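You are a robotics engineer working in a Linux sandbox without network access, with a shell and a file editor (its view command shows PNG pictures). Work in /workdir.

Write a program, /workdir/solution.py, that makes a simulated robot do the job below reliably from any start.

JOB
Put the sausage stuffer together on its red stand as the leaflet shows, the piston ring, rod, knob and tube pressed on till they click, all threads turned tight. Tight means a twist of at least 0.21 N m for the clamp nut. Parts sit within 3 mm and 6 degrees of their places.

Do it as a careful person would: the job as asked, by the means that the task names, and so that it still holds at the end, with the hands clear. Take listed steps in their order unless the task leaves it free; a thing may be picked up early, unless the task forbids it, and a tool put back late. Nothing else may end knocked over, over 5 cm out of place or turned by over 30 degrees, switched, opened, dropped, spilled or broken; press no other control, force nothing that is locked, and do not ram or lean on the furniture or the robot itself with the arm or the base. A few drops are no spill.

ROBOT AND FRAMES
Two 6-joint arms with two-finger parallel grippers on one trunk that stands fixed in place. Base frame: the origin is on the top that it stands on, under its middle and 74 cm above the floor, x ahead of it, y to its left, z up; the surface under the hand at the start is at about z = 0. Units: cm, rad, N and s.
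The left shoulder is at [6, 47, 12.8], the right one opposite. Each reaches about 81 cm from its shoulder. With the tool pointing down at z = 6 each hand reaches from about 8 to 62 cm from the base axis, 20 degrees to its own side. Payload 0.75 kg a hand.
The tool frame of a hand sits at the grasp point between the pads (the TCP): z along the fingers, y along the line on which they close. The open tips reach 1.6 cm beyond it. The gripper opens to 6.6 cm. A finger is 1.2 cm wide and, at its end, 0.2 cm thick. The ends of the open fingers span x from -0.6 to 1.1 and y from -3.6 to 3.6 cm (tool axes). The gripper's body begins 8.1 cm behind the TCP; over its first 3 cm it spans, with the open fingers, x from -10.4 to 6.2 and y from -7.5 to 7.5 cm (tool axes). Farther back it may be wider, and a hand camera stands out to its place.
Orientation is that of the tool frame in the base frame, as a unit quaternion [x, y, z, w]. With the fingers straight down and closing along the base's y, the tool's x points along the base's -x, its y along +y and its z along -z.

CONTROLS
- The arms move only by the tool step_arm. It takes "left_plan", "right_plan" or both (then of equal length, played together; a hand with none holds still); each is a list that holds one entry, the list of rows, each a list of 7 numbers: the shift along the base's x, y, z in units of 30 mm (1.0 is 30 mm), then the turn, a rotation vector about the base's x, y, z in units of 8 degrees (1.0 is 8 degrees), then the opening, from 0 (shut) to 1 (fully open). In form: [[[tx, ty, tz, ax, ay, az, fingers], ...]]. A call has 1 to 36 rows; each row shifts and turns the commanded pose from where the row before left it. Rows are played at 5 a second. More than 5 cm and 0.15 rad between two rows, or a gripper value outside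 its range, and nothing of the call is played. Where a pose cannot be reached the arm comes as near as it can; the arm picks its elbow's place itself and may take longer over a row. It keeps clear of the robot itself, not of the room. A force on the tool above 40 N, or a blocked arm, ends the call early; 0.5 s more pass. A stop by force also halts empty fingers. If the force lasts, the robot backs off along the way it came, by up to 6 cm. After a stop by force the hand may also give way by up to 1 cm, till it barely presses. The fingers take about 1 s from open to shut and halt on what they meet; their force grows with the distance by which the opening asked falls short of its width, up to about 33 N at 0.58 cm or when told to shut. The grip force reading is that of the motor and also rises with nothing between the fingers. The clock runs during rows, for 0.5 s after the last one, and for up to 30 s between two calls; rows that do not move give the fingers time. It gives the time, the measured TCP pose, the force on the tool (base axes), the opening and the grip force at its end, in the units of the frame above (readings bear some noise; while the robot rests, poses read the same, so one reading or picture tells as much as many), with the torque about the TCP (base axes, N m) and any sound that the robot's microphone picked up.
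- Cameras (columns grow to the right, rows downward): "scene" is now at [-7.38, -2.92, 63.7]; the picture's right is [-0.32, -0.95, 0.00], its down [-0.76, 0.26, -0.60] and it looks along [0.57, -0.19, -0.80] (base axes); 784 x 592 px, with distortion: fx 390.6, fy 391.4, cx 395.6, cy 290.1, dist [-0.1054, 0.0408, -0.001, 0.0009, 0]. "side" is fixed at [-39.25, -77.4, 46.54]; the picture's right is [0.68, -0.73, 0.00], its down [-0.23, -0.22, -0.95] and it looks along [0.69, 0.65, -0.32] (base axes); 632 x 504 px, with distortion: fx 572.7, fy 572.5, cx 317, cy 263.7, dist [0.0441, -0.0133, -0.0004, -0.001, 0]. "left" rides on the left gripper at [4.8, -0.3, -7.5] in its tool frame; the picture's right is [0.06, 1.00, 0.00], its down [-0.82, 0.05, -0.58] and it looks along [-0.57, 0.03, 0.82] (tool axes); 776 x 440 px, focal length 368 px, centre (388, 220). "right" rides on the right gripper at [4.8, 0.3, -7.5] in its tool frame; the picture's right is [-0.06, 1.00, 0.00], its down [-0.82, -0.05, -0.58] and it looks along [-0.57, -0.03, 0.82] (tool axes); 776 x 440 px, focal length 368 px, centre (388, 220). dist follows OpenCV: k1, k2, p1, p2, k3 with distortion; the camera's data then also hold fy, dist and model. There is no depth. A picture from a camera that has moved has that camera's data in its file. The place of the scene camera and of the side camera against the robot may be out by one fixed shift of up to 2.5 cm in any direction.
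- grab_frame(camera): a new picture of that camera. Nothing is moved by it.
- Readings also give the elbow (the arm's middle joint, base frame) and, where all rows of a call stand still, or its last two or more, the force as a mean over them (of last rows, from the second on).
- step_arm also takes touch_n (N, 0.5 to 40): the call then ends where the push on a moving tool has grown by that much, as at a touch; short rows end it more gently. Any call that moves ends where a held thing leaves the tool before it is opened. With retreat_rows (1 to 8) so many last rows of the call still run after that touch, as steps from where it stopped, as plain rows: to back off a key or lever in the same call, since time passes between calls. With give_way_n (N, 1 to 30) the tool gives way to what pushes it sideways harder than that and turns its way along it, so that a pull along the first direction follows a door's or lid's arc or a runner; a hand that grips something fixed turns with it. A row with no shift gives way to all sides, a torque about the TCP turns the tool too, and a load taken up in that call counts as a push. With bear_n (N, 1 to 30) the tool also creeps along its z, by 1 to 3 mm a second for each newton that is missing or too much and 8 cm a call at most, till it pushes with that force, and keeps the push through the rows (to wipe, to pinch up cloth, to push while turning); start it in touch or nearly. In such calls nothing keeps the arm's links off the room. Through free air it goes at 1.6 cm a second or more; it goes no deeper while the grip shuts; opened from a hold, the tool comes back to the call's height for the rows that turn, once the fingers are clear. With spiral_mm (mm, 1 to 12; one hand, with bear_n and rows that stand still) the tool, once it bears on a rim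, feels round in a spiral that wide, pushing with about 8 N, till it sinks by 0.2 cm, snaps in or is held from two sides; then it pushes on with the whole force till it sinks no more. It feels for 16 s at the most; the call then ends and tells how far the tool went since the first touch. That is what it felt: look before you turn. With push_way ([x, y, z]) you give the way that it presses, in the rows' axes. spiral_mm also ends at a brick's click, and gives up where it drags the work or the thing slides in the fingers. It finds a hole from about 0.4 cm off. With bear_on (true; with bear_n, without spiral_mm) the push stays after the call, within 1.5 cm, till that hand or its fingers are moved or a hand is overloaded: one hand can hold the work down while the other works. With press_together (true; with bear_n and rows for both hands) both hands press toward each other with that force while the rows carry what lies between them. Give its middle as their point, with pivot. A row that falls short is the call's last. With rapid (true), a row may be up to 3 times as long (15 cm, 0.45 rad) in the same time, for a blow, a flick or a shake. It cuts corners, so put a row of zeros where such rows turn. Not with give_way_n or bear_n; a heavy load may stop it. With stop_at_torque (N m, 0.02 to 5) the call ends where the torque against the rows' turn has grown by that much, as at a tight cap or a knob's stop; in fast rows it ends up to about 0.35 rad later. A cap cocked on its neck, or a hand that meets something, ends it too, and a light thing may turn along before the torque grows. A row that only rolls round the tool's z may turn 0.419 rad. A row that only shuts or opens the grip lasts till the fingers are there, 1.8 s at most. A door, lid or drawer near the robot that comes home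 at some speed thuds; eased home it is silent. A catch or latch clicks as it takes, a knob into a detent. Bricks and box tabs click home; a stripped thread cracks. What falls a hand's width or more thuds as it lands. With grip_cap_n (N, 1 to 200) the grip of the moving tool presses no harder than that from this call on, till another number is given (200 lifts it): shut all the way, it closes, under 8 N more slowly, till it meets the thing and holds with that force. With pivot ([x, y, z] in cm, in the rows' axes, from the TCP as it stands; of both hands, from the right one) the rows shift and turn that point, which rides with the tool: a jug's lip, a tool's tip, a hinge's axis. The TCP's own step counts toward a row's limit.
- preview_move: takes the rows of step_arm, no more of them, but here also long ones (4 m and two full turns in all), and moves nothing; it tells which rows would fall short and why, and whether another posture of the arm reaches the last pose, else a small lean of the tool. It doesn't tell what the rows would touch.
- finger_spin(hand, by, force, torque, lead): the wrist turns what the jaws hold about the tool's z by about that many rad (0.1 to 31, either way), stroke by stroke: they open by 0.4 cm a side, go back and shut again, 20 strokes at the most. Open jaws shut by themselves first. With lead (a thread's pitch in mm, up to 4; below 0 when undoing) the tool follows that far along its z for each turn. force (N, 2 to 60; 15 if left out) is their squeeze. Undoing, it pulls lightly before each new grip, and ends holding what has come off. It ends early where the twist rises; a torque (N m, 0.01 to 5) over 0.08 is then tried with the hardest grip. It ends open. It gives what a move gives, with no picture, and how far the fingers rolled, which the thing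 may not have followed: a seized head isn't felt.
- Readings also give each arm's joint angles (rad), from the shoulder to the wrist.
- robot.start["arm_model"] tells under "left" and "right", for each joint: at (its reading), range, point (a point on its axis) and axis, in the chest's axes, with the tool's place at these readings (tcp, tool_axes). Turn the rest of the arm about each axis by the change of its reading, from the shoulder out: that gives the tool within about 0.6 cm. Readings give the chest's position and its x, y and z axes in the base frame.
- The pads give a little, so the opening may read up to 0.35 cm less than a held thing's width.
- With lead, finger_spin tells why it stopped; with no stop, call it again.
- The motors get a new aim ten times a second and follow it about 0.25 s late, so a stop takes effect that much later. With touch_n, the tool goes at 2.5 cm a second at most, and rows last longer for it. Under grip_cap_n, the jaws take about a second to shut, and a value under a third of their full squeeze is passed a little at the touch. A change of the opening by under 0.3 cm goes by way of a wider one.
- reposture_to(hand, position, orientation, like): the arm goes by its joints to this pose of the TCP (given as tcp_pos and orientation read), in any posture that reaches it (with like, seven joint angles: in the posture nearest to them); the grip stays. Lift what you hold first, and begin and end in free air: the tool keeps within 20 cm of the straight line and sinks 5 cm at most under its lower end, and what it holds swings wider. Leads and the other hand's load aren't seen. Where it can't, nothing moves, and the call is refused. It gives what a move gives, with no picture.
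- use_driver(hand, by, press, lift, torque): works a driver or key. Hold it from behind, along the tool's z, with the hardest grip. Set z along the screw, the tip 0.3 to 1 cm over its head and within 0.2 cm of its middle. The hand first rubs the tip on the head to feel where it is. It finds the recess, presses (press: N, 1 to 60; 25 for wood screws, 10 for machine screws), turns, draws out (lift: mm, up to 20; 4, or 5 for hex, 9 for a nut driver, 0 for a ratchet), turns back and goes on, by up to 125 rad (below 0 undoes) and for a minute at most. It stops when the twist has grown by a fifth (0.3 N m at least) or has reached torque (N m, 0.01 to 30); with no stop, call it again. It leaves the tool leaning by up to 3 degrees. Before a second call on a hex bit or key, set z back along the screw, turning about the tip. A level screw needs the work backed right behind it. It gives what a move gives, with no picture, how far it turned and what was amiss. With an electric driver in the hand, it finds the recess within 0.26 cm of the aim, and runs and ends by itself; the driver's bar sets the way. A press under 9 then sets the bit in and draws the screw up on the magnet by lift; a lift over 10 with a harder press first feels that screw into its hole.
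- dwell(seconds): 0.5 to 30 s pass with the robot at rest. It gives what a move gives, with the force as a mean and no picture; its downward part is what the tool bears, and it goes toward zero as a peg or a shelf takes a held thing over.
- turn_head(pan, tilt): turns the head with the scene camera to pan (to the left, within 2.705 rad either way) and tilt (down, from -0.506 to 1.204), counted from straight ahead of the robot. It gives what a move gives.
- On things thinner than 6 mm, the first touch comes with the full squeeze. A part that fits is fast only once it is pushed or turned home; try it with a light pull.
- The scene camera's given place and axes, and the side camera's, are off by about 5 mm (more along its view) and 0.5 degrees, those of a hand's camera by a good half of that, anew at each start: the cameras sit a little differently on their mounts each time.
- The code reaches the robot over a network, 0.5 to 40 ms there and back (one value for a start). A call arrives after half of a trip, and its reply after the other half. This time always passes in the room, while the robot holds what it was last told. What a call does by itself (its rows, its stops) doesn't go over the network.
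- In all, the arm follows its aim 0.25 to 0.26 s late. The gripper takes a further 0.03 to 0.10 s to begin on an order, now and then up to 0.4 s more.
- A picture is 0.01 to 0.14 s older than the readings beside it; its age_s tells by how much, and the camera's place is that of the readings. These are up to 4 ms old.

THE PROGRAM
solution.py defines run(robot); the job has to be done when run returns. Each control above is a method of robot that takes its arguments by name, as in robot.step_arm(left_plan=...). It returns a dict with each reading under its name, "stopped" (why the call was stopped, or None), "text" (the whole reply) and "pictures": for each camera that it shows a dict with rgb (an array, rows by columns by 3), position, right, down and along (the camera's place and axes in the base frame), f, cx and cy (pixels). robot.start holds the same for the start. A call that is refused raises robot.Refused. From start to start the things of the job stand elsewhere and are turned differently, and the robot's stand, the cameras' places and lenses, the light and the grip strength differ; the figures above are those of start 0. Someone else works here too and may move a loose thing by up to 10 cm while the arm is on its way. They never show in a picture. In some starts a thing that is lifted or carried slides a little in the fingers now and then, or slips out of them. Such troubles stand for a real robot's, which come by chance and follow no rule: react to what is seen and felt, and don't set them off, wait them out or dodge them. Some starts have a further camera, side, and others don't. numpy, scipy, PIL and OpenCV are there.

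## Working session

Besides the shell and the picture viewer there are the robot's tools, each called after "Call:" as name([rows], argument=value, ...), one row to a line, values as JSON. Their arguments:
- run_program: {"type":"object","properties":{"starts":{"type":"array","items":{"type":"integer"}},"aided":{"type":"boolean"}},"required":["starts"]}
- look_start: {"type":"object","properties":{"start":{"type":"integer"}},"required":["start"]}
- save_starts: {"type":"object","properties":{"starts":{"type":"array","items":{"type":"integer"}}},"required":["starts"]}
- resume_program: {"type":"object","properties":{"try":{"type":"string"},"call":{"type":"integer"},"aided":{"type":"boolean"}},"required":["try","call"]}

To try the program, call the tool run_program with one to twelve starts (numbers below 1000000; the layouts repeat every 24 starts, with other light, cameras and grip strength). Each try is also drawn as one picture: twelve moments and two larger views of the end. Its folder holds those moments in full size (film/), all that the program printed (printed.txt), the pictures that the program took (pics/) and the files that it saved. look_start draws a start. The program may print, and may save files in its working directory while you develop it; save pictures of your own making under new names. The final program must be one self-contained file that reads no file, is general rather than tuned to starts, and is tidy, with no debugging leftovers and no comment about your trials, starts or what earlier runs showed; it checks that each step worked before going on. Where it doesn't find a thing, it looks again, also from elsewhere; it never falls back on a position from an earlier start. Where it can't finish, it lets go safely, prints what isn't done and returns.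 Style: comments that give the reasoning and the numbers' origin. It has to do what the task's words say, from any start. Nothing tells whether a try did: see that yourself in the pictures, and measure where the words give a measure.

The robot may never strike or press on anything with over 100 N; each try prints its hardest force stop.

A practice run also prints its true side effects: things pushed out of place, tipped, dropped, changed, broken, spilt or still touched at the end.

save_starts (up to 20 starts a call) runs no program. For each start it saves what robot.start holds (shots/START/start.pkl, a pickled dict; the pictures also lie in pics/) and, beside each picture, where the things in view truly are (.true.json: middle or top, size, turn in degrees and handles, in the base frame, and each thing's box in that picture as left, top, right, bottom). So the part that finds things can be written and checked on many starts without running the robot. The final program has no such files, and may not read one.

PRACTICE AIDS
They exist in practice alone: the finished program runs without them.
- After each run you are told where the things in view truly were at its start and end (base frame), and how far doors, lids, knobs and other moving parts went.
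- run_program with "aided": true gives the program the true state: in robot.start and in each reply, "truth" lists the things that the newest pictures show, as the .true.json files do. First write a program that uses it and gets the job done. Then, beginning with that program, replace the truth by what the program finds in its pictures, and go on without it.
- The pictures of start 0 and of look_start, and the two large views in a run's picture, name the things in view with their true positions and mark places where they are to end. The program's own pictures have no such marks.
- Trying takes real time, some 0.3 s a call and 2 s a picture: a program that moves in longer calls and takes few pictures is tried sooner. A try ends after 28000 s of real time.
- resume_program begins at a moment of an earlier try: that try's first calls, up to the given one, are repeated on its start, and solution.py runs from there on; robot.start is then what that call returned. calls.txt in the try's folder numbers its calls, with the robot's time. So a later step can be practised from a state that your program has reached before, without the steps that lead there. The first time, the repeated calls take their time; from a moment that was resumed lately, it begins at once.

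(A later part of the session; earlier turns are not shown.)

```bash
cd /workdir && cat dev/tr.sh; cat dev/wrap.py; ls runs/027_start143 | head -30
```

```text
#!/bin/bash
# tr.sh run from-step to-step [width] : compact trace
awk -v a=$2 -v b=$3 'BEGIN{s=1} NR==1&&/^@/{s=$2+1} {if (s>=a && s<=b) print} /^= step/{s=$3+1}' /workdir/runs/$1/trace.txt | sed -e 's/  */ /g' -e 's/\[ /[/g' -e 's/ sd\[.*//' -e 's/moved //' -e 's/ step r/ r/' -e 's/, / /g' -e 's/ cpu[0-9]*//' -e 's/(right hand)//' -e 's/; the commanded.*//' -e "s/'//g" -e "s/stops so far[^|]*//" | grep -v -e "plan_grasp \[" -e "^ File" -e '^ *[~^]*$' | cut -c1-${4:-420}


# ======== development wrapper (not part of the final program)
import pickle as _pk, time as _tm, traceback as _tb, os as _os, re as _re
np.set_printoptions(precision=2, suppress=True, linewidth=220)
_LOG, _FITS, _ST = [], [], {"job": None, "n": 0}
_NAMES={'base seal':'seal','stuffer barrel':'barrel','piston':'piston','yoke bar':'yoke','guide bush':'bush','piston ring':'ring','push rod':'rod','clamp nut':'nut','palm knob':'knob','stuffing tube':'tube'}
_STD = ("t:", "left_", "right_", "chest", "head", "right joints", "left joints", "truth")
class _Rec:
    def __init__(s, robot):
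        s._r, s.start, s.Refused = robot, robot.start, robot.Refused
    def __getattr__(s, name):
        def call(**kw):
            r = getattr(s._r, name)(**kw)
            _ST["n"] += 1
            e = {k: v for k, v in r.items() if k != "pictures"}
            pics = {c: dict(p, rgb=cv2.imencode(".png", p["rgb"])[1]) for c, p in (r.get("pictures") or {}).items()}
            for c, p in (r.get("pictures") or {}).items(): _ST["last"] = (_ST["n"], p["rgb"]); _IDS[id(p["rgb"])] = _ST["n"]; _KEEP.append(p["rgb"]); del _KEEP[:-40]
            job = _ST["job"]
            _LOG.append(dict(n=_ST["n"], name=name, kw=kw, r=e, pics=pics, aim=None if job is None else job.arm.aim))
            if name != "grab_frame":
                sd = "left" if "left_plan" in kw or kw.get("hand") == "left" else "right"
                extra = " | ".join(l for l in r["text"].split("\n") if l.strip() and not l.startswith(_STD))
                rows = len(kw.get(sd + "_plan", [[]])[0]); opt = {k: v for k, v in kw.items() if "plan" not in k}
                print(f"  #{_ST['n']} t{r.get('t')} {name[:4]} {sd[0]}{rows} {opt or ''} p{r.get(sd+'_tcp_pos')} F{r.get(sd+'_force')} Mz{r.get(sd+'_ft_torque',[0]*3)[2]} q6 {r.get(sd+'_joint angles',[0])[-1]} w{r.get(sd+'_gripper_width')} g{r.get(sd+'_finger_force')} {extra[:400]}")
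            elif r.get("truth") and job is not None and job.arm.calibration:
                S = job.stand; c = min([np.array([x, y, 0]) for x in (35.9, 30.9) for y in (-20.78, -15.78)], key=lambda c: norm(c - S[:3, 3]))
                near = [(f"{_NAMES[t['name']]}", np.round(np.array(t["centre"]) - c, 2).tolist(), t["tilt"], t.get("yaw")) for t in r["truth"] if t["name"] in _NAMES and (_NAMES[t["name"]] == _ST.get("cur"))]
                if job.held:
                    H = job.arm.pose @ job.held[1]; near.append(("believed", np.round((inv(S) @ H @ middle_of(kind_of(job.held[0])))[:3, 3], 2).tolist()))
                print(f"  #{_ST['n']} pic truth", near)
            return r
        return call
_IDS, _KEEP = {}, []
_fit, _seek = fit, seek
def _logged(pictures, solids, guess, doubt, others, out, who):
    name = next((n for n, s in SOLIDS.items() if s is solids), "other"); job = _ST["job"]; p = pictures[-1]
    rel = twist_to(inv(job.stand) @ out[0], EYE); d = twist_to(out[0], guess)
    ax = job.stand[:3, :3].T @ out[0][:3, 2]
    print(f"    fit {who} {name} share {out[1]:.2f} moved mm{d[:3]*10} deg{np.degrees(d[3:])} at{rel[:3]} axis{np.degrees(ax[:2])}")
    _FITS.append(dict(n=_IDS.get(id(p.rgb)), who=who, name=name, guess=guess, doubt=doubt, T=out[0], share=out[1], camera=p.camera, mount=job.arm.calibration.mount, width=job.arm.width,
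                      others=[(next((n for n, s in SOLIDS.items() if s is so), None), T) for so, T in others], table=p.table, q=job.arm.q, stand=job.stand))
def fit(pictures, solids, guess, doubt, others=(), *a, **k):
    out = _fit(pictures, solids, guess, doubt, others, *a, **k)
    import sys
    who = sys._getframe(1).f_code.co_name
    if who in ("measure_held", "sight_stand"): _logged(pictures, solids, guess, doubt, others, out, "firm" if who[0] == "m" else who)
    return out
def seek(picture, solids, guess, doubt, others):
    out = _seek(picture, solids, guess, doubt, others)
    import sys
    who = sys._getframe(1).f_code.co_name
    _logged([picture], solids, guess, doubt, others, out, {"sought": "loose", "sight_loose": "confirm"}.get(who, who))
    return out
_search = search
def search(pictures, kind, *a):
    out = _search(pictures, kind, *a)
    print(f"    search {kind} in {len(pictures)}:", " ".join(f"{m:.2f}{T[:3, 3].round(1)}z{T[2, 2]:.1f}" for m, T in out[:3]))
    return out
_askew = search_askew
def search_askew(pictures, kind, *a):
    out = _askew(pictures, kind, *a)
    print(f"    askew {kind} in {len(pictures)}:", " ".join(f"{m:.2f}{T[:3, 3].round(1)}z{T[2, 2]:.2f}" for m, T in out[:3]))
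    return out
_mh = Job.measure_held
def _mh2(self, picture):
    g = self.gripped
    try: return _mh(self, picture)
    finally:
        if self.gripped is not g: d = twist_to(self.gripped, g); print(f"    SLID {self.held[0]} mm{d[:3]*10} deg{np.degrees(d[3:])}")
Job.measure_held = _mh2
def _trace(cls, *names):
    for n in names:
        if not hasattr(cls, n): continue
        def make(f, n):
            def g(self, *a, **k):
                if a and isinstance(a[0], str): _ST["cur"] = a[0].split()[0]
                print(f"> {n} {[x for x in a if isinstance(x,(str,int,float))]} cpu{_tm.process_time():.0f}")
                r = f(self, *a, **k)
                if isinstance(r, (tuple, float, bool, int)) and len(str(r)) < 80: print(f"< {n} {r}")
                if n == "survey":
                    print("stand", self.stand[:2, 3], np.degrees(rotvec(self.stand[:3, :3])[2]), "cal", self.arm.calibration.x[:12] * 1e3, "foot", self.room.leaflet_foot, "clutter", len(self.room.posts["clutter"]))
                    print({k: T[:3, 3].round(1).tolist() for k, T in self.parts.items()})
                return r
            return g
        setattr(cls, n, make(getattr(cls, n), n))
_lower, _settle = Job.lower, Arm.settle
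def _lower2(self, goal, *a):
    r = _lower(self, goal, *a); H = self.arm.pose @ self.steered
    print(f"    lower to {a[0]:.2f}: {r:.2f} aside(base) {(H[:3, 3] - put(goal, r * UP)) * 10}"); return r
def _settle2(self, goal, way, tol, point=(0, 0, 0)):
    _settle(self, goal, way, tol, point); print("    settled", (put(self.pose, point) - put(goal, point)) * 10)
Job.lower, Arm.settle = _lower2, _settle2
_trace(Job, *globals().get("_TRACED", "survey pick bring let_go hunt press tighten enter lay_down rub sight_nut".split()))
# state after each step, for resume_program
_CL = {c.__name__: c for c in (Job, Arm, Room, Kinematics, Calibration, Picture)}
class _P(_pk.Pickler):
    def persistent_id(s, o):
        if isinstance(o, _Rec): return "robot"
        if isinstance(o, type) and o.__name__ in _CL: return o.__name__
class _U(_pk.Unpickler):
    def persistent_load(s, k): return _ST["robot"] if k == "robot" else _CL[k]
_attempt = Job.attempt
def _attempt2(self, *a):
    _ST["step"] = _ST.get("step", 0) + 1
    if _ST["step"] <= _ST.get("skip", 0): return True
    if _ST["step"] > globals().get("_LAST", 99): raise SystemError("stopped on purpose")
    r = _attempt(self, *a)
    print(f"= step {_ST['step']} {a} done at call {_ST['n']} cpu{_tm.process_time():.0f}")
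    if r and _ST["step"] > 1:
        with open(f"state{_ST['step']}.pkl", "wb") as h: _P(h).dump((_ST["n"], _ST["step"], dict(self.__dict__, views=[])))
    return r
Job.attempt = _attempt2
_init = Job.__init__
def _new(self, robot):
    _ST["robot"] = robot
    if "_RESUME" in globals():
        import io, base64
        _ST["n"], _ST["skip"], self.__dict__ = _U(io.BytesIO(base64.b64decode(_RESUME))).load()
        self.arm.read(robot.start)
    else: _init(self, robot)
    _ST["job"] = self
Job.__init__ = _new
_run = run
def run(robot):
    st = robot.start
    _LOG.append(dict(n=0, name="start", kw={}, r={k: v for k, v in st.items() if k != "pictures"}, pics={c: dict(p, rgb=cv2.imencode(".png", p["rgb"])[1]) for c, p in (st.get("pictures") or {}).items()}))
    try:
        import contextlib
        with open("trace.txt", "w", buffering=1) as f, contextlib.redirect_stdout(f):
            try: _run(_Rec(robot))
            except Exception: print(_tb.format_exc())
    finally:
        _pk.dump(dict(log=_LOG, fits=_FITS), open("log.pkl", "wb"))
        T = open("trace.txt").read().split("\n")
        print("\n".join([l[:200] for l in T if l and not l.startswith((" ", ">", "<", "{", "stand ", "="))][-8:]))
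calls.txt
film
film.png
hunt1.pkl
hunt2.pkl
hunt3.pkl
hunt4.pkl
hunt5.pkl
hunt6.pkl
hunt7.pkl
hunt8.pkl
log.pkl
pics
printed.txt
solution.py
state10.pkl
state11.pkl
state12.pkl
state13.pkl
state15.pkl
state2.pkl
state3.pkl
state4.pkl
state5.pkl
state6.pkl
state7.pkl
state8.pkl
state9.pkl
trace.txt
```

```bash
cd /workdir && cat src/c_see2.py
```

```text
# ---------------------------------------------------------------- finding things by colour

# Colours as (brightness, redness, blueness) = log G, log R/G, log B/G, each less the table's,
# which takes out the light and the camera's cast. Medians and spreads are of pixels on the parts.
RED = (-0.8, 0.95, 0.04), (0.5, 0.3, 0.12)
COLOURS = {
    "table": ((0.0, 0.0, 0.0), (0.4, 0.05, 0.05)),
    "stand": RED,
    "yoke": RED,
    "seal": ((-0.27, 0.68, -0.42), (0.3, 0.14, 0.14)),
    "piston": ((0.27, 0.10, 0.13), (0.2, 0.05, 0.05)),
    "ring": ((-1.15, 0.17, 0.05), (0.35, 0.12, 0.12)),
    "rod": ((-0.13, 0.15, 0.03), (0.25, 0.09, 0.1)),
    "barrel": ((0.2, 0.04, 0.14), (0.15, 0.05, 0.04)),
    "bush": ((-0.25, 0.35, -0.79), (0.45, 0.1, 0.27)),
    "nut": ((-0.92, 0.10, 0.11), (0.3, 0.07, 0.07)),
    "knob": ((-0.55, 0.33, -0.06), (0.3, 0.09, 0.1)),
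    "tube": ((0.36, 0.11, 0.12), (0.25, 0.05, 0.05)),
}

# The table top is searched in cells: from the arms' bases to past the leaflet's foot,
# and from the right edge to the neighbouring kit.
CELL = 0.4
CELLS_X, CELLS_Y = np.arange(0, 60, CELL), np.arange(-60, 26, CELL)
CELLS = grid(CELLS_X, CELLS_Y)


def likeness(hue, kind):
    middle, sigma = COLOURS[kind]
    return np.exp(-0.5 * (((hue - middle) / sigma) ** 2).sum(-1) ** 2 / 4)


def table_hue(pictures):
    """The commonest colour where the table lies in these pictures of one camera."""
    points = grid(np.arange(10, 48), np.arange(-40, 10), [0])
    hues = np.vstack([p.read(p.hue, p.project(points[p.shows(points, ())])) for p in pictures])
    middle = np.median(hues, 0)
    for width in (0.12, 0.08, 0.05, 0.05):
        middle = np.median(hues[norm((hues - middle)[:, 1:], axis=1) < width], 0)
    return middle


def plan_view(pictures, kind, z):
    """How like `kind` each cell looks at this height, and how well it is seen, by picture.
    Steep views count most, as less stands in their way."""
    points = np.c_[CELLS, np.full(len(CELLS), z)]
    like, weight = [], []
    for p in pictures:
        pixels = p.project(points)
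        like.append(likeness(p.read(p.hue, pixels) - p.table, kind))
        weight.append(p.read(p.open, pixels) * unit(points - p.camera[:3, 3])[:, 2] ** 4)
    shape = len(pictures), len(CELLS_X), len(CELLS_Y)
    return np.reshape(like, shape), np.reshape(weight, shape)


def footprint(kind, T):
    """Filter that answers a body seen from above: plus on it, minus in a band round it."""
    n = 2 * int(9 / CELL) + 1
    points = np.c_[grid(*[(np.arange(n) - n // 2) * CELL] * 2), np.zeros(n * n)]
    eye = 1000 * UP
    reach = [s.hit(put(inv(T), eye), unit(points - eye) @ T[:3, :3]) for s in SOLIDS[kind]]
    body = np.isfinite(reach).any(0).reshape(n, n).astype(np.uint8)
    if kind == "barrel":  # its far wall shows through it, so it looks solid
        body = (norm(points, axis=1) < 3).reshape(n, n).astype(np.uint8)
    disc = [cv2.getStructuringElement(cv2.MORPH_ELLIPSE, (k, k)) for k in (3, 7)]
    band = cv2.dilate(body, disc[1]) - cv2.dilate(body, disc[0])
    return body / body.sum() - 0.9 * band / band.sum()


def middle_of(kind):
    """The middle of a part's axis, in its own frame."""
    return shifted(z=max(s.height if isinstance(s, Slab) else s.outline[:, 1].max()
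                         for s in SOLIDS[kind]) / 2)


def resting(kind):
    """The poses in which a part can rest on the table, its middle over the origin: on its
    underside first, then on each other edge of its outline's hull that has the centre of mass
    over it, its top towards x. Long thin parts don't stay standing."""
    if kind == "yoke":
        return [EYE]
    outline, poses = SOLIDS[kind][0].outline, []
    r, z = ((outline[1:] + outline[:-1]) / 2).T
    centre = np.average(z, weights=r * r * np.diff(outline[:, 1])) * UP
    hull = cv2.convexHull(np.float32(np.vstack([outline, outline * [-1, 1]])))[:, 0]
    for a, b in zip(hull, np.roll(hull, -1, axis=0)):
        T = turned(y=np.degrees(abs(np.arctan2(b[1] - a[1], b[0] - a[0])))) @ inv(middle_of(kind))
        ends, top = put(T, [(a[0], 0, a[1]), (b[0], 0, b[1])]), put(T, centre)
        stable = ends[:, 0].min() - 0.1 < top[0] < ends[:, 0].max() + 0.1
        if stable and a[0] + b[0] >= 0 and norm(b - a) > max(0.8, 0.4 * (top[2] - ends[0, 2])):
            poses.append(shifted(z=-ends[0, 2]) @ T)
    return [T for T in sorted(poses, key=lambda T: -T[2, 2]) if T[2, 2] > -0.1 or kind not in SYMMETRIC]


def laid_out(kind):
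    """How a part lies at the start: the rod in the rack's block, the rings on its rails, and
    the tube on its collar and tip."""
    if kind == "tube":
        return resting(kind)[1:2]
    return [shifted(z={"rod": 0.8, "seal": 1.75, "ring": 1.75}.get(kind, 0))]


def colour_heights(kind, rest):
    """The heights at which a resting part's colour is looked for."""
    if rest[2, 2] > 0.99 and kind in ("rod", "barrel", "piston", "knob"):
        return {"rod": [7, 9, 11, 13, 15], "barrel": [2, 6, 10], "piston": [0.8], "knob": [2.3]}[kind]
    z = put(rest, part_points(kind))[:, 2]
    return [0.25 * z.min() + 0.75 * z.max() if abs(rest[2, 2]) > 0.99 else z.mean()]


def search(pictures, kind, rests, allowed, others, count=4):
    """Candidates for a part among the allowed cells, best first, as (merit, pose).

    Colour proposes them; the merit joins it with the share of the outline found as edges.
    """
    found = []
    for rest in rests:
        headings = range(0, 360, 12) if kind == "yoke" or abs(rest[2, 2]) < 0.99 else [0]
        views = [plan_view(pictures, kind, z) for z in colour_heights(kind, rest)]
        like = np.mean([(v * w).sum(0) / (w.sum(0) + 0.02) for v, w in views], 0)
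        answers = np.array([cv2.filter2D(like, -1, footprint(kind, turned(z=h) @ rest)) for h in headings])
        score = np.where(allowed, answers.max(0).ravel(), 0)
        for _ in range(count):
            cell = score.argmax()
            if score[cell] < max(0.1, 0.4 * max([c for c, _ in found], default=0)):
                break
            heading = headings[answers.reshape(len(headings), -1)[:, cell].argmax()]
            found.append((score[cell], shifted(*CELLS[cell]) @ turned(z=heading) @ rest))
            score[norm(CELLS - CELLS[cell], axis=1) < 2.5] = 0
    ranked = []
    for colour, T in sorted(found, key=lambda f: -f[0])[:count * len(rests)]:
        middle = (T @ middle_of(kind))[None, :3, 3]
        clear = [p for p in pictures if p.shows(middle, others)[0]]
        clear = sorted(clear, key=lambda p: norm(p.camera[:3, 3] - middle))[:4]
        if clear:
            T = fit(clear, SOLIDS[kind], T, spread([0.5, 0.5, 0.01], [0.1, 0.1, 6]), others, (8, 6, 4, 3, 2))[0]
            share = np.mean([p.evidence(SOLIDS[kind], T, others, 2)[2] for p in clear])
            ranked.append((share * np.sqrt(colour), T))
    return sorted(ranked, key=lambda f: -f[0])


def attitudes(kind):
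    """Turns that cover the ways in which a part can lie, closely enough for a fit to take over."""
    if kind == "yoke":
        turns = [turned(z=h) @ turned(y=tilt) for h in range(0, 180, 12) for tilt in span(30, 15)]
    else:
        turns = [turned(z=h) @ turned(y=tilt) for tilt in np.arange(0, 91 if kind in SYMMETRIC else 181, 22.5)
                 for h in np.arange(0, 360, 25 / max(np.sin(np.radians(tilt)), 0.01))]
    return np.array(turns)[:, :3, :3]


def search_askew(pictures, kind, places, others):
    """Like `search`, for a part that leans on something or has fallen on the stand, its middle
    near one of `places`. At the likeliest places, each attitude climbs to where the colour is
    on the body and not round it; the edges then decide between the attitudes."""
    dice, solids, centre, turns = np.random.default_rng(0), SOLIDS[kind], inv(middle_of(kind)), attitudes(kind)
    body = dice.permutation(put(centre, part_points(kind)))[:60]
    body -= 0.12 * unit(body)
    ways = np.array([(np.cos(a), np.sin(a)) for a in np.arange(12) * np.pi / 6])
    maps = [cv2.GaussianBlur(likeness(p.hue - p.table, kind), (0, 0), 1.5) * p.open for p in pictures]
    for (p, like), T in itertools.product(zip(pictures, maps), [T for twin, T in others if twin is solids]):
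        cv2.fillConvexPoly(like, cv2.convexHull(np.int32(p.project(put(T, part_points(kind))))), 0)

    def colour(middles, turns):
        points, total = middles[:, None] + body @ turns.transpose(0, 2, 1), 0
        for p, like in zip(pictures, maps):
            on = p.project(points)
            off = np.take_along_axis(on, (on @ ways.T).argmax(1)[..., None], 1) + 7 * ways
            total += np.sqrt(np.maximum(p.read(like, on).mean(1) - 1.3 * p.read(like, off).mean(1), 0))
        return total / len(pictures)

    likely, most, found = colour(places, dice.choice(turns, len(places))), 0, []
    for _ in range(5):
        middles = np.tile(places[likely.argmax()], (len(turns), 1))
        likely[norm(places - middles[0], axis=1) < 4] = 0
        score = colour(middles, turns)
        for step in np.geomspace(0.8, 0.08, 60):
            tried = middles + dice.normal(0, step, middles.shape)
            new = colour(tried, turns)
            middles[new > score], score = tried[new > score], np.maximum(new, score)
        best = pose(middles[score.argmax()], turns[score.argmax()])
        clear = [p for p in pictures if p.shows(put(best, 1.2 * body), others).mean() > 0.3]
        if len(clear) < 2 or score.max() < 0.3:
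            continue
        reaches = np.geomspace(0.8 * clear[0].focal[0] / norm(clear[0].camera[:3, 3] - best[:3, 3]), 3, 5)
        fits = [fit(clear, solids, pose(middles[k], turns[k]) @ centre, spread(0.4, 10), (), reaches)
                for k in np.flatnonzero(score > 0.6 * score.max())]
        upright = [seek(p, solids, pose(best[:3, 3]) @ centre, spread(0.35, 3), others) for p in clear]
        for T, *_ in sorted(fits, key=lambda f: -f[1])[:8] + upright:
            T = fit(clear, solids, T, spread(0.4, 10), others, (6, 4, 3, 2))[0]
            # Each picture gets 1 mm of play. Right fits then have a share of 0.65 and more and wrong
            # ones up to 0.6, except the part upside down, which explains fewer edges.
            shares = np.array([fit([p], solids, T, spread(0.1, 1), others, (5, 3, 2, 2))[1] for p in clear])
            explained = (shares - 0.35) @ [len(p.outline(solids, T, others)[0]) for p in clear]
            if shares.mean() > 0.62 and explained > most:
                most, found = explained, [(shares.mean() * score.max(), T)]
    return found


def find_stand(picture):
    """Rough pose of the stand in the head camera's picture: red on its plate, none beside it."""
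    red = likeness(picture.hue - picture.table, "stand")
    on = grid(np.linspace(-4.4, 4.4, 7), np.linspace(-6.9, 6.9, 9), [0.6])
    off = np.vstack([grid(np.linspace(-4, 4, 5), [-8.3, 8.3], [0.6]),
                     grid([-5.8, 5.8], [-7, -6, -5, 5, 6, 7], [0.4])])
    spots = grid(np.arange(15, 55, 0.5), np.arange(-45, 10, 0.5), [0])
    best = 0.3, None
    for heading in span(45, 5):
        T = turned(z=heading)
        on_red, off_red = (picture.read(red, picture.project(spots[:, None] + put(T, p))).mean(1)
                           for p in (on, off))
        score = on_red - off_red
        if score.max() > best[0]:
            best = score.max(), shifted(*spots[score.argmax()]) @ T
    return best[1]


def spot_stand(picture, guess):
    """Move a guess of the stand across the view, by up to 160 px, onto the red in the picture."""
    step, margin = 4, 40
    red = ((likeness(picture.hue - picture.table, "stand") - 0.25) * picture.open)[::step, ::step]
    pixels = grid(*(np.arange(n) * step for n in red.shape))[:, ::-1]
    seen = inv(guess) @ picture.camera
    rays = unit(np.c_[(pixels - picture.centre) / picture.focal, np.ones(len(pixels))]) @ seen[:3, :3].T
    body = np.isfinite([s.hit(seen[:3, 3], rays) for s in SOLIDS["stand"][:2]]).any(0)
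    body = body.reshape(red.shape).astype(np.uint8)
    pattern = 1.7 * body - 0.7 * cv2.dilate(body, np.ones((7, 7), np.uint8))
    match = cv2.matchTemplate(np.float32(np.pad(red, margin)), np.float32(pattern), cv2.TM_CCORR)
    across = step * (np.array(cv2.minMaxLoc(match)[3]) - margin) / picture.focal
    return nudge(guess, np.r_[picture.camera[:3, :2] @ across * inv(seen)[2, 3], 0, 0, 0])
```

```bash
cd /workdir && dev/tr.sh 027_start143 14 14 260 | grep -v "fit loose" | grep -v sight_stand | head -110
```

```text
> tighten [nut 2]
> sight_nut [nut 2]
 #440 t751.3 r2 p[35.78 -10.46 24.29] F[7.3 9.3 5.3] Mz0.03 q6 -0.031 w4.59 g0.1 
 #441 t752.9 r4 p[35.76 -10.43 24.02] F[-11.2 -14.3 -9.4] Mz0.02 q6 -0.031 w4.59 g0.0 
 #442 pic truth [(nut [0.0 5.38 19.6] 180 -67.0) (nut [0.0 -5.42 19.7] 0 -119.0)]
 fit sight_nut nut share 0.61 mm[0.17 0.04 -0.34] deg[0.03 0.01 -0. ] at[-0.21 5.22 18.8 ] axis[0.17 0.11]
< sight_nut (array([36.29 -10.72 18.8 ]) np.float64(0.09400858582758431))
 #443 t754.0 r2 p[35.74 -10.49 24.17] F[-7.3 -8.8 -8.4] Mz0.05 q6 -0.031 w4.59 g0.0 
 #444 t755.1 r3 p[35.86 -10.57 21.29] F[13.4 15.2 6.3] Mz0.03 q6 -0.037 w4.59 g0.1 
 settled [0.58 -0.62 1.98]
 #445 t756.0 r2 p[35.91 -10.52 21.27] F[2.0 2.3 -0.3] Mz0.0 q6 -0.035 w4.59 g0.0 
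 #446 t757.1 r3 p[35.88 -10.6 21.29] F[-0.6 -0.6 -1.8] Mz-0.04 q6 -1.185 w4.59 g0.1 
 #447 t757.9 r1 p[35.77 -10.59 21.08] F[-5.7 -7.4 -3.0] Mz-0.04 q6 -1.199 w4.59 g0.2 
 settled [-0.27 -0.77 -0.05]
 #448 t758.8 r2 p[35.99 -10.49 21.03] F[3.4 2.8 0.0] Mz0.02 q6 -1.199 w2.79 g30.1 
 #449 t759.6 r1 p[35.99 -10.47 21.01] F[9.6 11.8 12.0] Mz-0.03 q6 -1.199 w2.79 g29.6 
 #450 t766.9 r34 {stop_at_torque: 0.3} p[35.98 -10.32 21.04] F[4.0 5.6 2.6] Mz0.06 q6 2.794 w2.79 g30.1 
 #451 t767.8 r2 p[36.05 -10.24 21.03] F[7.7 9.7 6.3] Mz0.07 q6 2.798 w4.59 g0.1 
 #452 t768.5 r1 p[35.75 -10.46 20.99] F[-10.7 -13.1 -6.8] Mz0.0 q6 2.794 w4.59 g0.1 
 settled [-0.47 0.69 -0.9 ]
 #453 t769.5 r2 p[35.74 -10.43 20.99] F[3.2 3.6 1.3] Mz0.03 q6 2.794 w4.59 g0.1 
 #454 t772.0 r10 p[35.81 -10.5 21.09] F[4.8 4.7 2.5] Mz0.03 q6 -1.185 w4.59 g0.1 
 #455 t772.8 r1 p[35.78 -10.52 21.14] F[-10.1 -12.3 -7.3] Mz0.01 q6 -1.194 w4.59 g0.0 
 settled [-0.04 0.02 0.36]
 #456 t773.7 r2 p[36.05 -10.53 21.14] F[-4.5 -7.1 -3.7] Mz0.01 q6 -1.194 w2.85 g29.9 
 #457 t774.4 r1 p[36.06 -10.54 21.17] F[-2.6 -3.7 0.0] Mz0.03 q6 -1.194 w2.85 g30.4 
 #458 t781.8 r34 {stop_at_torque: 0.3} p[36.0 -10.23 21.09] F[2.9 2.7 0.0] Mz0.06 q6 2.794 w2.85 g30.0 
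 #459 t782.7 r2 p[35.93 -10.15 21.06] F[6.3 9.3 4.1] Mz-0.03 q6 2.8 w4.56 g0.1 
 #460 t783.4 r1 p[35.88 -10.46 21.04] F[-4.2 -5.5 -2.9] Mz0.0 q6 2.8 w4.56 g0.0 
 settled [0.78 0.75 -0.41]
 #461 t784.4 r2 p[35.8 -10.42 21.05] F[7.2 9.0 3.6] Mz-0.02 q6 2.8 w4.56 g0.0 
 #462 t787.0 r10 p[35.92 -10.48 21.24] F[3.0 2.8 1.4] Mz-0.02 q6 -1.19 w4.56 g0.0 
 #463 t787.7 r1 p[35.88 -10.57 21.19] F[0.1 -1.4 1.5] Mz0.03 q6 -1.196 w4.56 g0.1 
 settled [0.82 -0.5 0.93]
 #464 t788.6 r2 p[36.04 -10.61 21.22] F[-5.5 -8.1 -1.2] Mz0.01 q6 -1.194 w2.79 g29.9 
 #465 t789.4 r1 p[36.03 -10.6 21.23] F[4.8 3.5 2.6] Mz0.0 q6 -1.194 w2.79 g30.4 
 #466 t796.7 r34 {stop_at_torque: 0.3} p[36.05 -10.18 21.12] F[11.1 15.7 5.5] Mz0.07 q6 2.801 w2.79 g29.9 
 #467 t797.6 r2 p[35.94 -10.23 21.14] F[-5.6 -7.3 -6.0] Mz-0.03 q6 2.805 w4.59 g0.0 
 #468 t798.4 r1 p[35.83 -10.51 20.8] F[9.7 10.2 4.0] Mz0.0 q6 2.805 w4.59 g0.0 
 #469 t799.7 r4 p[35.83 -10.5 21.41] F[12.8 14.9 5.5] Mz0.01 q6 2.805 w4.59 g0.1 
 #470 t801.0 r4 p[35.85 -10.49 21.23] F[10.9 12.8 5.0] Mz0.02 q6 2.806 w4.59 g0.1 
 settled [0.48 0.26 1.32]
 #471 t802.0 r2 p[35.79 -10.43 21.17] F[2.9 4.3 1.3] Mz-0.01 q6 2.806 w4.59 g0.2 
 #472 t804.7 r11 p[35.86 -10.45 21.3] F[-0.9 -0.2 -2.2] Mz-0.03 q6 -1.183 w4.59 g0.0 
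 #473 t805.4 r1 p[35.79 -10.51 21.14] F[4.7 5.7 2.4] Mz-0.01 q6 -1.196 w4.59 g0.1 
 settled [0.06 0.17 0.46]
 #474 t806.4 r2 p[36.04 -10.56 21.15] F[9.3 9.6 3.5] Mz0.0 q6 -1.196 w2.82 g30.3 
 #475 t807.1 r1 p[36.04 -10.54 21.13] F[9.7 12.0 11.4] Mz0.01 q6 -1.196 w2.85 g30.3 
 #476 t814.5 r34 {stop_at_torque: 0.3} p[36.0 -10.23 21.16] F[8.2 9.3 4.5] Mz0.07 q6 2.8 w2.82 g29.5 
 #477 t815.4 r2 p[35.88 -10.21 21.17] F[-3.6 -4.0 -3.7] Mz-0.02 q6 2.803 w4.62 g0.1 
 #478 t816.1 r1 p[35.88 -10.49 21.1] F[-11.0 -12.9 -6.8] Mz-0.01 q6 2.803 w4.62 g0.1 
 settled [0.86 0.31 -0.07]
 #479 t817.0 r2 p[35.8 -10.44 21.12] F[0.6 2.1 -0.8] Mz-0.03 q6 2.803 w4.62 g0.1 
 #480 t819.6 r10 p[35.95 -10.45 21.13] F[5.3 4.9 1.6] Mz-0.01 q6 -1.175 w4.62 g0.1 
 #481 t820.3 r1 p[35.78 -10.63 21.27] F[11.9 13.4 4.4] Mz0.01 q6 -1.183 w4.62 g0.0 
 settled [-0.13 -1.2 1.73]
 #482 t821.2 r2 p[36.07 -10.71 21.28] F[4.6 1.7 -0.1] Mz0.0 q6 -1.175 w2.76 g29.8 
 #483 t822.0 r1 p[36.08 -10.69 21.23] F[12.3 12.0 11.1] Mz-0.06 q6 -1.175 w2.76 g29.9 
 #484 t829.3 r34 {stop_at_torque: 0.3} p[36.03 -10.14 21.33] F[6.5 9.0 0.7] Mz0.05 q6 2.81 w2.76 g29.4 
 #485 t830.2 r2 p[35.89 -10.18 21.28] F[1.5 2.1 -1.6] Mz-0.04 q6 2.815 w4.56 g0.0 
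 #486 t831.0 r1 p[35.67 -10.47 21.29] F[-10.9 -13.0 -7.1] Mz-0.05 q6 2.813 w4.56 g0.0 
 #487 t832.3 r4 p[35.73 -10.4 21.39] F[11.9 14.9 6.1] Mz0.02 q6 2.82 w4.56 g0.1 
 #488 t833.6 r4 p[35.87 -10.47 21.13] F[12.5 14.6 5.1] Mz-0.02 q6 2.819 w4.56 g0.0 
 settled [0.63 0.57 0.4 ]
 #489 t834.6 r2 p[35.85 -10.36 21.15] F[5.7 7.9 5.3] Mz-0.01 q6 2.819 w4.56 g0.0 
 #490 t837.3 r11 p[35.93 -10.45 21.16] F[6.8 6.6 2.7] Mz-0.03 q6 -1.18 w4.56 g0.1 
 #491 t838.0 r1 p[35.84 -10.56 21.15] F[-9.9 -12.1 -7.9] Mz0.0 q6 -1.189 w4.56 g0.0 
 settled [0.4 -0.4 0.57]
 #492 t839.0 r2 p[35.99 -10.47 21.14] F[10.7 10.8 5.9] Mz-0.01 q6 -1.187 w2.88 g30.5 
 #493 t839.7 r1 p[35.98 -10.48 21.14] F[10.4 12.7 11.7] Mz-0.01 q6 -1.187 w2.88 g30.3 
 #494 t847.0 r34 {stop_at_torque: 0.3} p[35.97 -10.3 21.29] F[1.5 1.8 -0.9] Mz0.06 q6 2.808 w2.88 g30.2 
 #495 t848.0 r2 p[35.9 -10.24 21.29] F[4.7 6.6 3.5] Mz-0.01 q6 2.813 w4.56 g0.1 
 #496 t848.7 r1 p[35.74 -10.48 21.09] F[-10.9 -13.0 -7.4] Mz0.0 q6 2.812 w4.56 g0.2 
 settled [-0.68 0.39 -0. ]
 #497 t849.6 r2 p[35.64 -10.45 21.07] F[7.3 8.4 3.6] Mz0.01 q6 2.817 w4.56 g0.0 
 #498 t852.4 r11 p[35.74 -10.41 21.12] F[6.1 7.2 3.8] Mz-0.02 q6 -1.173 w4.56 g0.1 
 #499 t853.1 r1 p[35.66 -10.5 21.12] F[-10.5 -11.5 -7.3] Mz-0.03 q6 -1.18 w4.56 g0.1 
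 settled [-1.17 0.17 0.24]
 #500 t854.0 r2 p[36.03 -10.58 21.1] F[12.3 13.1 8.5] Mz0.03 q6 -1.173 w2.76 g29.6 
 #501 t854.8 r1 p[36.03 -10.59 21.09] F[12.8 12.9 11.2] Mz0.01 q6 -1.171 w2.76 g29.8 
 #502 t862.1 r34 {stop_at_torque: 0.3} p[36.02 -10.22 21.21] F[12.0 11.5 6.7] Mz0.06 q6 2.82 w2.76 g30.3 
 #503 t863.0 r2 p[35.96 -10.1 21.08] F[9.2 10.6 4.9] Mz0.02 q6 2.824 w4.56 g0.0 
 #504 t863.8 r1 p[35.72 -10.51 21.08] F[-10.7 -12.9 -7.2] Mz0.07 q6 2.826 w4.56 g0.0 
 settled [-0.75 0.22 -0.1 ]
 #505 t864.7 r2 p[35.64 -10.46 21.12] F[2.5 1.4 0.3] Mz0.06 q6 2.831 w4.56 g0.1 
 #506 t867.4 r11 p[35.8 -10.35 21.13] F[7.0 9.2 4.6] Mz-0.04 q6 -1.169 w4.56 g0.1 
 #507 t868.2 r1 p[35.75 -10.37 21.19] F[-10.2 -13.5 -6.5] Mz-0.02 q6 -1.176 w4.56 g0.1 
 settled [-0.41 1.37 1.01]
 #508 t869.1 r2 p[35.97 -10.43 21.2] F[5.6 4.6 2.2] Mz-0.01 q6 -1.168 w2.88 g30.1 
 #509 t869.8 r1 p[36.01 -10.34 21.17] F[9.7 10.6 10.0] Mz0.07 q6 -1.166 w2.88 g30.4 
 #510 t877.3 r34 {stop_at_torque: 0.3} p[35.99 -10.29 21.14] F[5.7 5.0 2.0] Mz0.04 q6 2.826 w2.88 g30.2 
> sight_nut [nut 2]
 #511 t878.2 r2 p[35.88 -10.23 21.15] F[-1.8 -2.9 -3.8] Mz0.02 q6 2.831 w4.56 g0.2 
 #512 t879.7 r4 p[35.86 -10.36 24.23] F[-11.8 -14.8 -9.6] Mz-0.02 q6 2.834 w4.56 g0.2 
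 #513 pic truth [(nut [0.0 5.38 19.6] 180 -134.0) (nut [0.0 -5.42 19.7] 0 -119.0)]
 fit sight_nut nut share 0.75 mm[0.93 1.31 -7.22] deg[-0.04 0.02 0. ] at[-0.06 5.36 18.14] axis[0.16 0.14]
< sight_nut (array([36.44 -10.58 18.14]) np.float64(-0.6275918507239773))
tighten nut 2: nut 2 doesnt come tight
> tighten [nut 2]
> sight_nut [nut 2]
 #514 t880.9 r2 p[35.79 -10.21 24.28] F[5.2 5.3 3.9] Mz-0.01 q6 2.84 w4.56 g0.1 
 #515 t882.4 r4 p[35.91 -10.32 23.51] F[12.8 15.6 7.6] Mz0.01 q6 2.84 w4.56 g0.1 
 #516 pic truth [(nut [0.0 5.38 19.6] 180 -134.0) (nut [0.0 -5.42 19.7] 0 -119.0)]
 fit sight_nut nut share 0.68 mm[1.24 1.3 2.96] deg[-0.08 0.09 -0. ] at[0.06 5.51 18.43] axis[0.21 0.26]
< sight_nut (array([36.57 -10.43 18.43]) np.float64(-0.33163030609239996))
 #517 t883.5 r2 p[35.84 -10.25 23.48] F[5.0 5.8 2.0] Mz0.03 q6 2.847 w4.56 g0.1 
 #518 t884.4 r2 p[36.04 -10.24 21.05] F[12.0 15.8 5.9] Mz-0.01 q6 2.847 w4.56 g0.0 
 #519 t885.8 r4 p[35.84 -10.28 20.93] F[12.8 14.5 6.8] Mz0.02 q6 2.859 w4.56 g0.0 
 #520 t887.1 r4 p[36.1 -10.26 20.69] F[12.9 15.2 6.2] Mz0.0 q6 2.848 w4.56 g0.2 
 settled [0.34 -0.27 -0.5 ]
```

```bash
cd /workdir && cat src/b_parts.py; grep -n "pic truth \[(nut" runs/027_start143/trace.txt | cut -c1-200 | head -60; cat runs/027_start143/printed.txt | cut -c1-300
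```

```text
# ---------------------------------------------------------------- the kit

# All sizes were measured by fitting these outlines to close-up pictures from many sides.
# A part's origin is the middle of its underside, z its axis. The stand's origin is on the
# table under the cup, with the spout towards -x and the tie rods along y.
TIE_ROD_Y, TIE_ROD_TOP = 5.41, 20.76
SPOUT = shifted(z=3.0) @ turned(y=-90)

SOLIDS = {
    "stand": [
        Slab(4.97, 7.48, 0.2, 0.6),
        Lathe([(3.606, 0.6), (3.606, 6.38), (3.247, 6.38), (3.247, 4.6), (1.144, 4.6), (0, 4.6)],
              blind=[0]),
        Lathe([(1.54, 3), (1.54, 5.26), (1.064, 5.26), (1.064, 6.555), (0.65, 6.555), (0.65, 3.5)],
              SPOUT, blind=[0, 5]),
        *[Lathe([(0.39, 0.6), (0.39, TIE_ROD_TOP), (0, TIE_ROD_TOP)], shifted(y=y), blind=[0])
          for y in (-TIE_ROD_Y, TIE_ROD_Y)],
        *[Lathe([(0.476, 0.6), (0.476, 0.975), (0, 0.975)], shifted(x, y))
          for x in (-3.72, 3.72) for y in (-6.22, 6.22)]],
    "seal": [Lathe([(2.09, 0), (2.99, 0), (2.99, 0.5), (2.09, 0.5), (2.09, 0)], blind=[4])],
    "piston": [Lathe([(0, 0), (2.61, 0), (2.61, 0.85), (2.0, 0.85), (2.0, 1.66), (1.11, 1.66),
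                      (1.11, 3.4), (0.6, 3.4), (0.6, 1.5)], blind=[8])],
    "ring": [Lathe([(2.054, 0), (2.583, 0), (2.583, 0.7), (2.054, 0.7), (2.054, 0)], blind=[4])],
    "rod": [Lathe([(0, 0), (0.45, 0), (0.6, 0.15), (0.6, 14.85), (0.45, 15), (0, 15)], blind=[3])],
    "barrel": [Lathe([(2.7, 0), (3.0, 0), (3.0, 12.5), (2.7, 12.5), (2.7, 0)], blind=[0, 4])],
    "yoke": [
        Slab(7.06, 1.95, 1.19, 1.2),
        *[Lathe([(r, 1.2), (0, 1.2)], shifted(x))
          for x, r in ((0, 1.0), (TIE_ROD_Y, 0.44), (-TIE_ROD_Y, 0.44))]],
    "bush": [Lathe([(0, 0), (0.9, 0), (0.9, 1.14), (1.5, 1.14), (1.5, 2), (0.64, 2), (0.64, 0)],
                   blind=[6])],
    "nut": [Lathe([(0, 0), (0.835, 0), (0.835, 0.56), (1.44, 0.56), (1.44, 1.6), (0.39, 1.6),
                   (0.39, 0)], blind=[6])],
    "knob": [Lathe([(0, 0), (1.37, 0), (1.37, 1.58), (2.175, 1.58), (2.175, 2.65), (1.0, 3.3),
                    (0, 3.35)], blind=[5])],
    "tube": [Lathe([(0, 0), (1.58, 0), (1.58, 1.6), (1.4, 1.6), (0.9, 2.8), (0.78, 10), (0, 10)],
                   blind=[3, 4])],
}
SYMMETRIC = "seal", "ring", "rod", "barrel", "yoke"  # the same either way up


def finger_corners(opening, side):
    """Corners of a finger's outline in the tool frame, fitted to pictures at four openings:
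    the tip's two corners, and a point up the inner and up the outer edge."""
    corners = np.array([(0.85, 0.02, 1.6), (-0.165, 0, 1.57), (-2.156, 0.552, -4), (1.587, 1.572, -2)])
    return (corners + [0, opening / 2, 0]) * [1, side, 1]


def finger_edges(opening):
    fingers = [finger_corners(opening, side) for side in (-1, 1)]
    return [Wires([c[[i, j]] for c in fingers for i, j in ((0, 1), (1, 2), (0, 3))], 16)]


tighten nut 2: nut 2 doesn't come tight
tighten nut 2: nut 2 doesn't come tight
tighten nut 2: nut 2 doesn't come tight
tighten nut 2: nut 2 doesn't come tight
tighten nut 2: nut 2 doesn't come tight
tighten nut 2: nut 2 doesn't come tight
FAILED tighten ('nut 2',)
Not done: tighten nut 2, tighten nut 1, tighten nut 2, mount knob, mount tube
```

```bash
cd /workdir && for r in runs/027_start1*; do echo $r $(grep "pic truth" $r/trace.txt | grep -E "'(nut|bush|seal|ring|knob)', \[[^]]*\], (1[5-8][0-9])" | sed -e 's/.*pic truth//' | grep -oE "'(nut|bush|seal|ring|knob)', \[[^]]*\], (1[5-8][0-9])" | sort | uniq -c | sort -rn | head -3 | tr '\n' ' '); done
```

```text
runs/027_start132 4 'seal', [-2.2, -8.12, 0.9], 167 1 'seal', [0.0, -0.12, 9.5], 180 1 'seal', [0.0, -0.02, 4.9], 180
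runs/027_start133
runs/027_start134
runs/027_start135
runs/027_start136
runs/027_start137
runs/027_start138 4 'seal', [-5.7, 12.08, 0.3], 180 1 'seal', [0.1, -0.12, 9.1], 179 1 'seal', [-5.7, 11.98, 3.0], 180
runs/027_start139
runs/027_start140 21 'seal', [15.4, -3.52, 1.7], 151 1 'seal', [15.3, -3.62, 4.2], 151 1 'seal', [0.0, 0.08, 9.2], 174
runs/027_start141 4 'ring', [8.9, -15.02, 0.4], 180 1 'ring', [8.9, -15.02, 2.8], 180 1 'ring', [-0.2, -0.02, 10.3], 179
runs/027_start142
runs/027_start143 12 'nut', [0.0, 5.38, 19.6], 180 4 'nut', [0.1, 5.48, 19.6], 180 4 'nut', [0.1, 5.38, 19.6], 180
```

```bash
cd /workdir && dev/tr.sh 027_start143 12 12 230 | grep -v "fit loose" | grep -v sight_stand | grep -v " r4 " | grep -v "^ #.* r[0-9]" | head -90
```

```text
> pick [nut 2 2.5]
 #391 pic truth [(nut [-12.4 -13.32 0.8] 0 94.0) (nut [0.0 -5.42 19.7] 0 -119.0)]
 fit confirm nut share 0.76 mm[1.4 0.54 -1.22] deg[-0.08 0.01 0. ] at[-12.36 -13.31 -0.12] axis[0.01 0.06]
 settled [-0.6 -0.5 -1.61]
> bring [4.5 3.8]
 #396 pic truth [(nut [-12.4 -13.22 3.5] 0 93.0) (nut [0.0 -5.42 19.7] 0 -119.0) (believed [-12.29 -13.24 3.45])]
 fit firm nut share 0.62 mm[0.52 0.94 0.63] deg[-0. 0. 0.03] at[-12.24 -13.14 2.71] axis[-0.05 -0.12]
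DROP nut 2 u 1.05 at [0.08 5.37 23.31]
mount nut 2: let fall on purpose
> hunt [nut 2]
 #400 pic truth [(nut [1.2 4.68 20.2] 90 65.0) (nut [0.0 -5.42 19.7] 0 -119.0)]
 #402 pic truth [(nut [1.2 4.68 20.2] 90 65.0) (nut [0.0 -5.42 19.7] 0 -119.0)]
 #404 pic truth [(nut [1.2 4.68 20.2] 90 65.0) (nut [0.0 -5.42 19.7] 0 -119.0)]
 search nut in 3: 0.26[51.7 2.2 0.6]z0.7 0.23[53.1 2. 1.6]z-1.0 0.22[52.4 1.8 0. ]z1.0
 fit search_askew nut share 0.57 mm[-7.57 -3.97 -6.36] deg[1.77 -4.18 -0. ] at[0.53 4.43 19.26] axis[-4.15 -1.83]
 fit search_askew nut share 0.48 mm[0.17 -1.2 -8.34] deg[-0.53 -2.19 0. ] at[1.3 4.72 19.06] axis[-2.2 0.5]
 fit search_askew nut share 0.75 mm[1.36 -1.68 -8.28] deg[3.77 -0.4 0. ] at[1.42 4.67 19.07] axis[-0.35 -3.77]
 fit search_askew nut share 0.41 mm[-0.47 2.08 3.88] deg[1.66 -2.07 0. ] at[11.63 14.03 5.6 ] axis[-2.04 -1.69]
 fit search_askew nut share 0.54 mm[5.54 -6.73 2.67] deg[-1.22 5.25 -0.01] at[12.25 13.16 5.48] axis[5.23 1.29]
 fit search_askew nut share 0.52 mm[-10.44 -3.88 -7.28] deg[-1.16 -0.41 -0. ] at[0.49 4.39 19.03] axis[-0.43 1.15]
 fit search_askew nut share 0.45 mm[-3.56 0.8 -8.88] deg[-2.99 0.28 0.02] at[1.17 4.87 18.87] axis[0.23 3. ]
 fit search_askew nut share 0.73 mm[0.03 -2.08 -8.09] deg[1.45 -1.41 -0. ] at[1.54 4.59 18.95] axis[-1.39 -1.47]
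 askew nut in 3: 0.46[38.7 -11.8 20.2]z-0.04
HUNT nut 2 3 views truth ([0.7 4.8 20.2] 90) ([-0.5 -5.3 19.7] 0) found [1.6 4.5 20.2] 92
> pick [nut 2 2.5]
 #406 pic truth [(nut [1.2 4.68 20.2] 90 65.0) (nut [0.0 -5.42 19.7] 0 -119.0)]
 fit confirm nut share 0.67 mm[0.25 -0.09 -1.75] deg[0.03 0.05 -0.3 ] at[2.28 4.19 20.06] axis[-51.45 25.12]
 settled [1.05 -0.09 -0.78]
> bring [4.5 3.8]
 #421 pic truth [(nut [1.1 4.68 23.0] 90 64.0) (nut [0.0 -5.42 19.7] 0 -119.0) (believed [1.47 4.51 22.87])]
 fit firm nut share 0.68 mm[0.21 -0.34 0.96] deg[-0.1 0.01 0.04] at[2.21 4.12 23. ] axis[-51.46 25.11]
> enter [1.96]
 #423 pic truth [(nut [0.0 5.58 24.6] 178 -68.0) (nut [0.0 -5.42 19.7] 0 -119.0) (believed [-0.1 5.49 24.19])]
 fit firm nut share 0.63 mm[-0.47 -0.29 -0.61] deg[-0.08 -0.05 0.21] at[-0.08 5.51 23.37] axis[0.32 0.37]
 settled [0.01 -0.42 -0.64]
 lower to 1.11: 1.23 aside(base) [-0.87 -0.24 0. ]
 lower to 0.75: 0.63 aside(base) [-0.56 -0.25 0. ]
> let_go []
 #431 pic truth [(nut [0.0 5.38 19.6] 180 -67.0) (nut [0.0 -5.42 19.7] 0 -119.0)]
 fit check nut share 0.34 mm[-2.68 -2.13 -0.06] deg[0.02 0. -0. ] at[-0.26 5.19 19.54] axis[0. -0.02]
 #433 pic truth [(nut [0.0 5.38 19.6] 180 -67.0) (nut [0.0 -5.42 19.7] 0 -119.0)]
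 fit check nut share 0.55 mm[-3.14 -2.73 -0.28] deg[-0.03 0.02 0. ] at[-0.36 5.11 19.45] axis[0.13 0.12]
= step 12 (mount nut 2) done at call 433
```

```bash
cd /workdir && dev/tr.sh 027_start141 2 2 260 | grep -v "fit loose" | grep -v sight_stand | grep -v " r4 " | grep -v "^ #.* r[0-9]" | head -60
```

```text
> survey []
 #23 pic truth []
 #25 pic truth []
 #27 pic truth []
 #29 pic truth []
 search barrel in 15: 0.39[14.2 4.3 0. ]z1.0 0.08[13.6 4.2 0. ]z1.0 0.06[14.4 2.6 -0. ]z1.0
 search yoke in 15: 0.61[13.5 -8.8 0. ]z1.0 0.27[11.7 -7.9 0. ]z1.0 0.24[15.5 -9.8 0. ]z1.0
 search tube in 15: 0.77[41.5 -23.1 1.7]z-0.1 0.32[39.8 -24.1 1.7]z-0.1 0.15[35.9 -27.4 1.7]z-0.1
 search seal in 15: 0.64[20.5 -38.7 1.8]z1.0
 search ring in 15: 0.59[29.9 -39. 1.7]z1.0
 search rod in 15: 0.28[37.4 -39.2 0.8]z1.0 0.04[7.6 -4.2 0.8]z1.0 0.01[29.1 -49.7 0.8]z1.0
 search piston in 15: 0.66[30.1 6.2 0. ]z1.0
 search knob in 15: 0.74[21.3 -21.6 -0. ]z1.0
 search bush in 15: 0.59[40.9 -17.6 0. ]z1.0 0.25[37.1 23.2 -0. ]z1.0 0.22[21.7 25.3 -0. ]z1.0
 search nut in 15: 0.73[9.9 -18. 0. ]z1.0 0.65[31.3 -3.4 0. ]z1.0 0.13[3.1 -56.9 -0. ]z1.0
 search nut in 15: 0.65[31.3 -3.4 0. ]z1.0 0.13[3.1 -56.9 -0. ]z1.0
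> hunt [rod]
 #31 pic truth [(rod [7.4 -23.32 8.3] 0 89.0)]
 #33 pic truth [(rod [7.4 -23.32 8.3] 0 89.0)]
 #35 pic truth [(rod [7.4 -23.32 8.3] 0 89.0)]
 search rod in 3: 0.43[33.5 -9.2 0.6]z-0.0 0.40[37.4 -39.2 0.8]z1.0 0.31[31. -54.4 0.6]z0.0
 fit search_askew rod share 0.53 mm[0.13 3. -0.43] deg[-1.97 1.26 0.01] at[0.93 -4.21 5.83] axis[1.23 1.99]
 fit search_askew rod share 0.50 mm[-5.05 -4.38 -6.61] deg[0.03 -2.55 0. ] at[0.42 -4.96 5.21] axis[-2.55 -0.07]
 fit search_askew rod share 0.53 mm[-2.95 -1.05 -2.18] deg[-1.41 -1.14 0. ] at[0.63 -4.62 5.65] axis[-1.16 1.39]
 fit search_askew rod share 0.27 mm[-7.54 -7.34 -8.51] deg[-2.04 0.57 0. ] at[6.33 -4.34 -0.11] axis[0.54 2.05]
 fit search_askew rod share 0.22 mm[5.86 -1.71 2.6 ] deg[-0.23 4.7 -0. ] at[7.66 -3.76 1. ] axis[4.69 0.31]
 fit search_askew rod share 0.05 mm[0.7 5.49 4.73] deg[-9.03 0.86 -0. ] at[-4.1 -14.33 -5.73] axis[0.69 9.01]
 fit search_askew rod share 0.18 mm[-2.12 -0.67 0.26] deg[-4.12 0.13 -0. ] at[-4.37 -14.95 -6.18] axis[0.06 4.12]
 fit search_askew rod share 0.05 mm[-1.14 -6.08 0.78] deg[8.78 -0.64 -0.01] at[-4.26 -15.49 -6.13] axis[-0.48 -8.76]
 fit search_askew rod share 0.00 mm[0.03 0.26 -0. ] deg[-0.39 0.05 -0. ] at[-9.2 -32. -5.95] axis[0.04 0.39]
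 fit search_askew rod share 0.07 mm[1.44 7.08 4.33] deg[-10.34 2.12 0. ] at[-9.07 -31.32 -5.52] axis[1.92 10.31]
 fit search_askew rod share 0.04 mm[-0.23 0.09 -0.09] deg[-0.07 -0.61 0. ] at[-9.22 -32.02 -5.96] axis[-0.61 0.06]
 fit search_askew rod share 0.17 mm[1.18 5.37 4.27] deg[-8.27 -0.71 -0.01] at[-6.82 -13.01 -7.26] axis[-0.85 8.23]
 fit search_askew rod share 0.19 mm[-8.92 -4.85 -0.06] deg[-9.2 -2.64 0.01] at[-7.81 -14.05 -7.69] axis[-2.8 9.1]
 fit search_askew rod share 0.00 mm[0. 0. 0.] deg[0. 0. 0.] at[-6.93 -13.55 -7.69] axis[0. 0.]
 askew rod in 3: 
HUNT rod 3 views truth ([7.9 -23.4 8.3] 0) found [4.7 13.9 0.6] 90
stand [30.38 -15.74] -1.0496287007216678 cal [-30.84 -9.76 -15.73 58.8 47.9 -15.79 0. 2.7 8.13 4.44 -5.78 0. ] foot 45.800000000000004 clutter 614
{barrel: [14.2 4.3 0.0] yoke: [13.5 -8.8 0.0] tube: [41.5 -23.1 1.7] seal: [20.5 -38.7 1.8] ring: [29.9 -39.0 1.7] piston: [30.1 6.2 0.0] knob: [21.3 -21.6 -0.0] bush: [40.9 -17.6 0.0] nut 1: [9.9 -18.0 0.0] nut 2: [31.3 -3.4 0.0] rod: [33.5 -9.2 0.6]}
= step 2 (survey,) done at call 35
```

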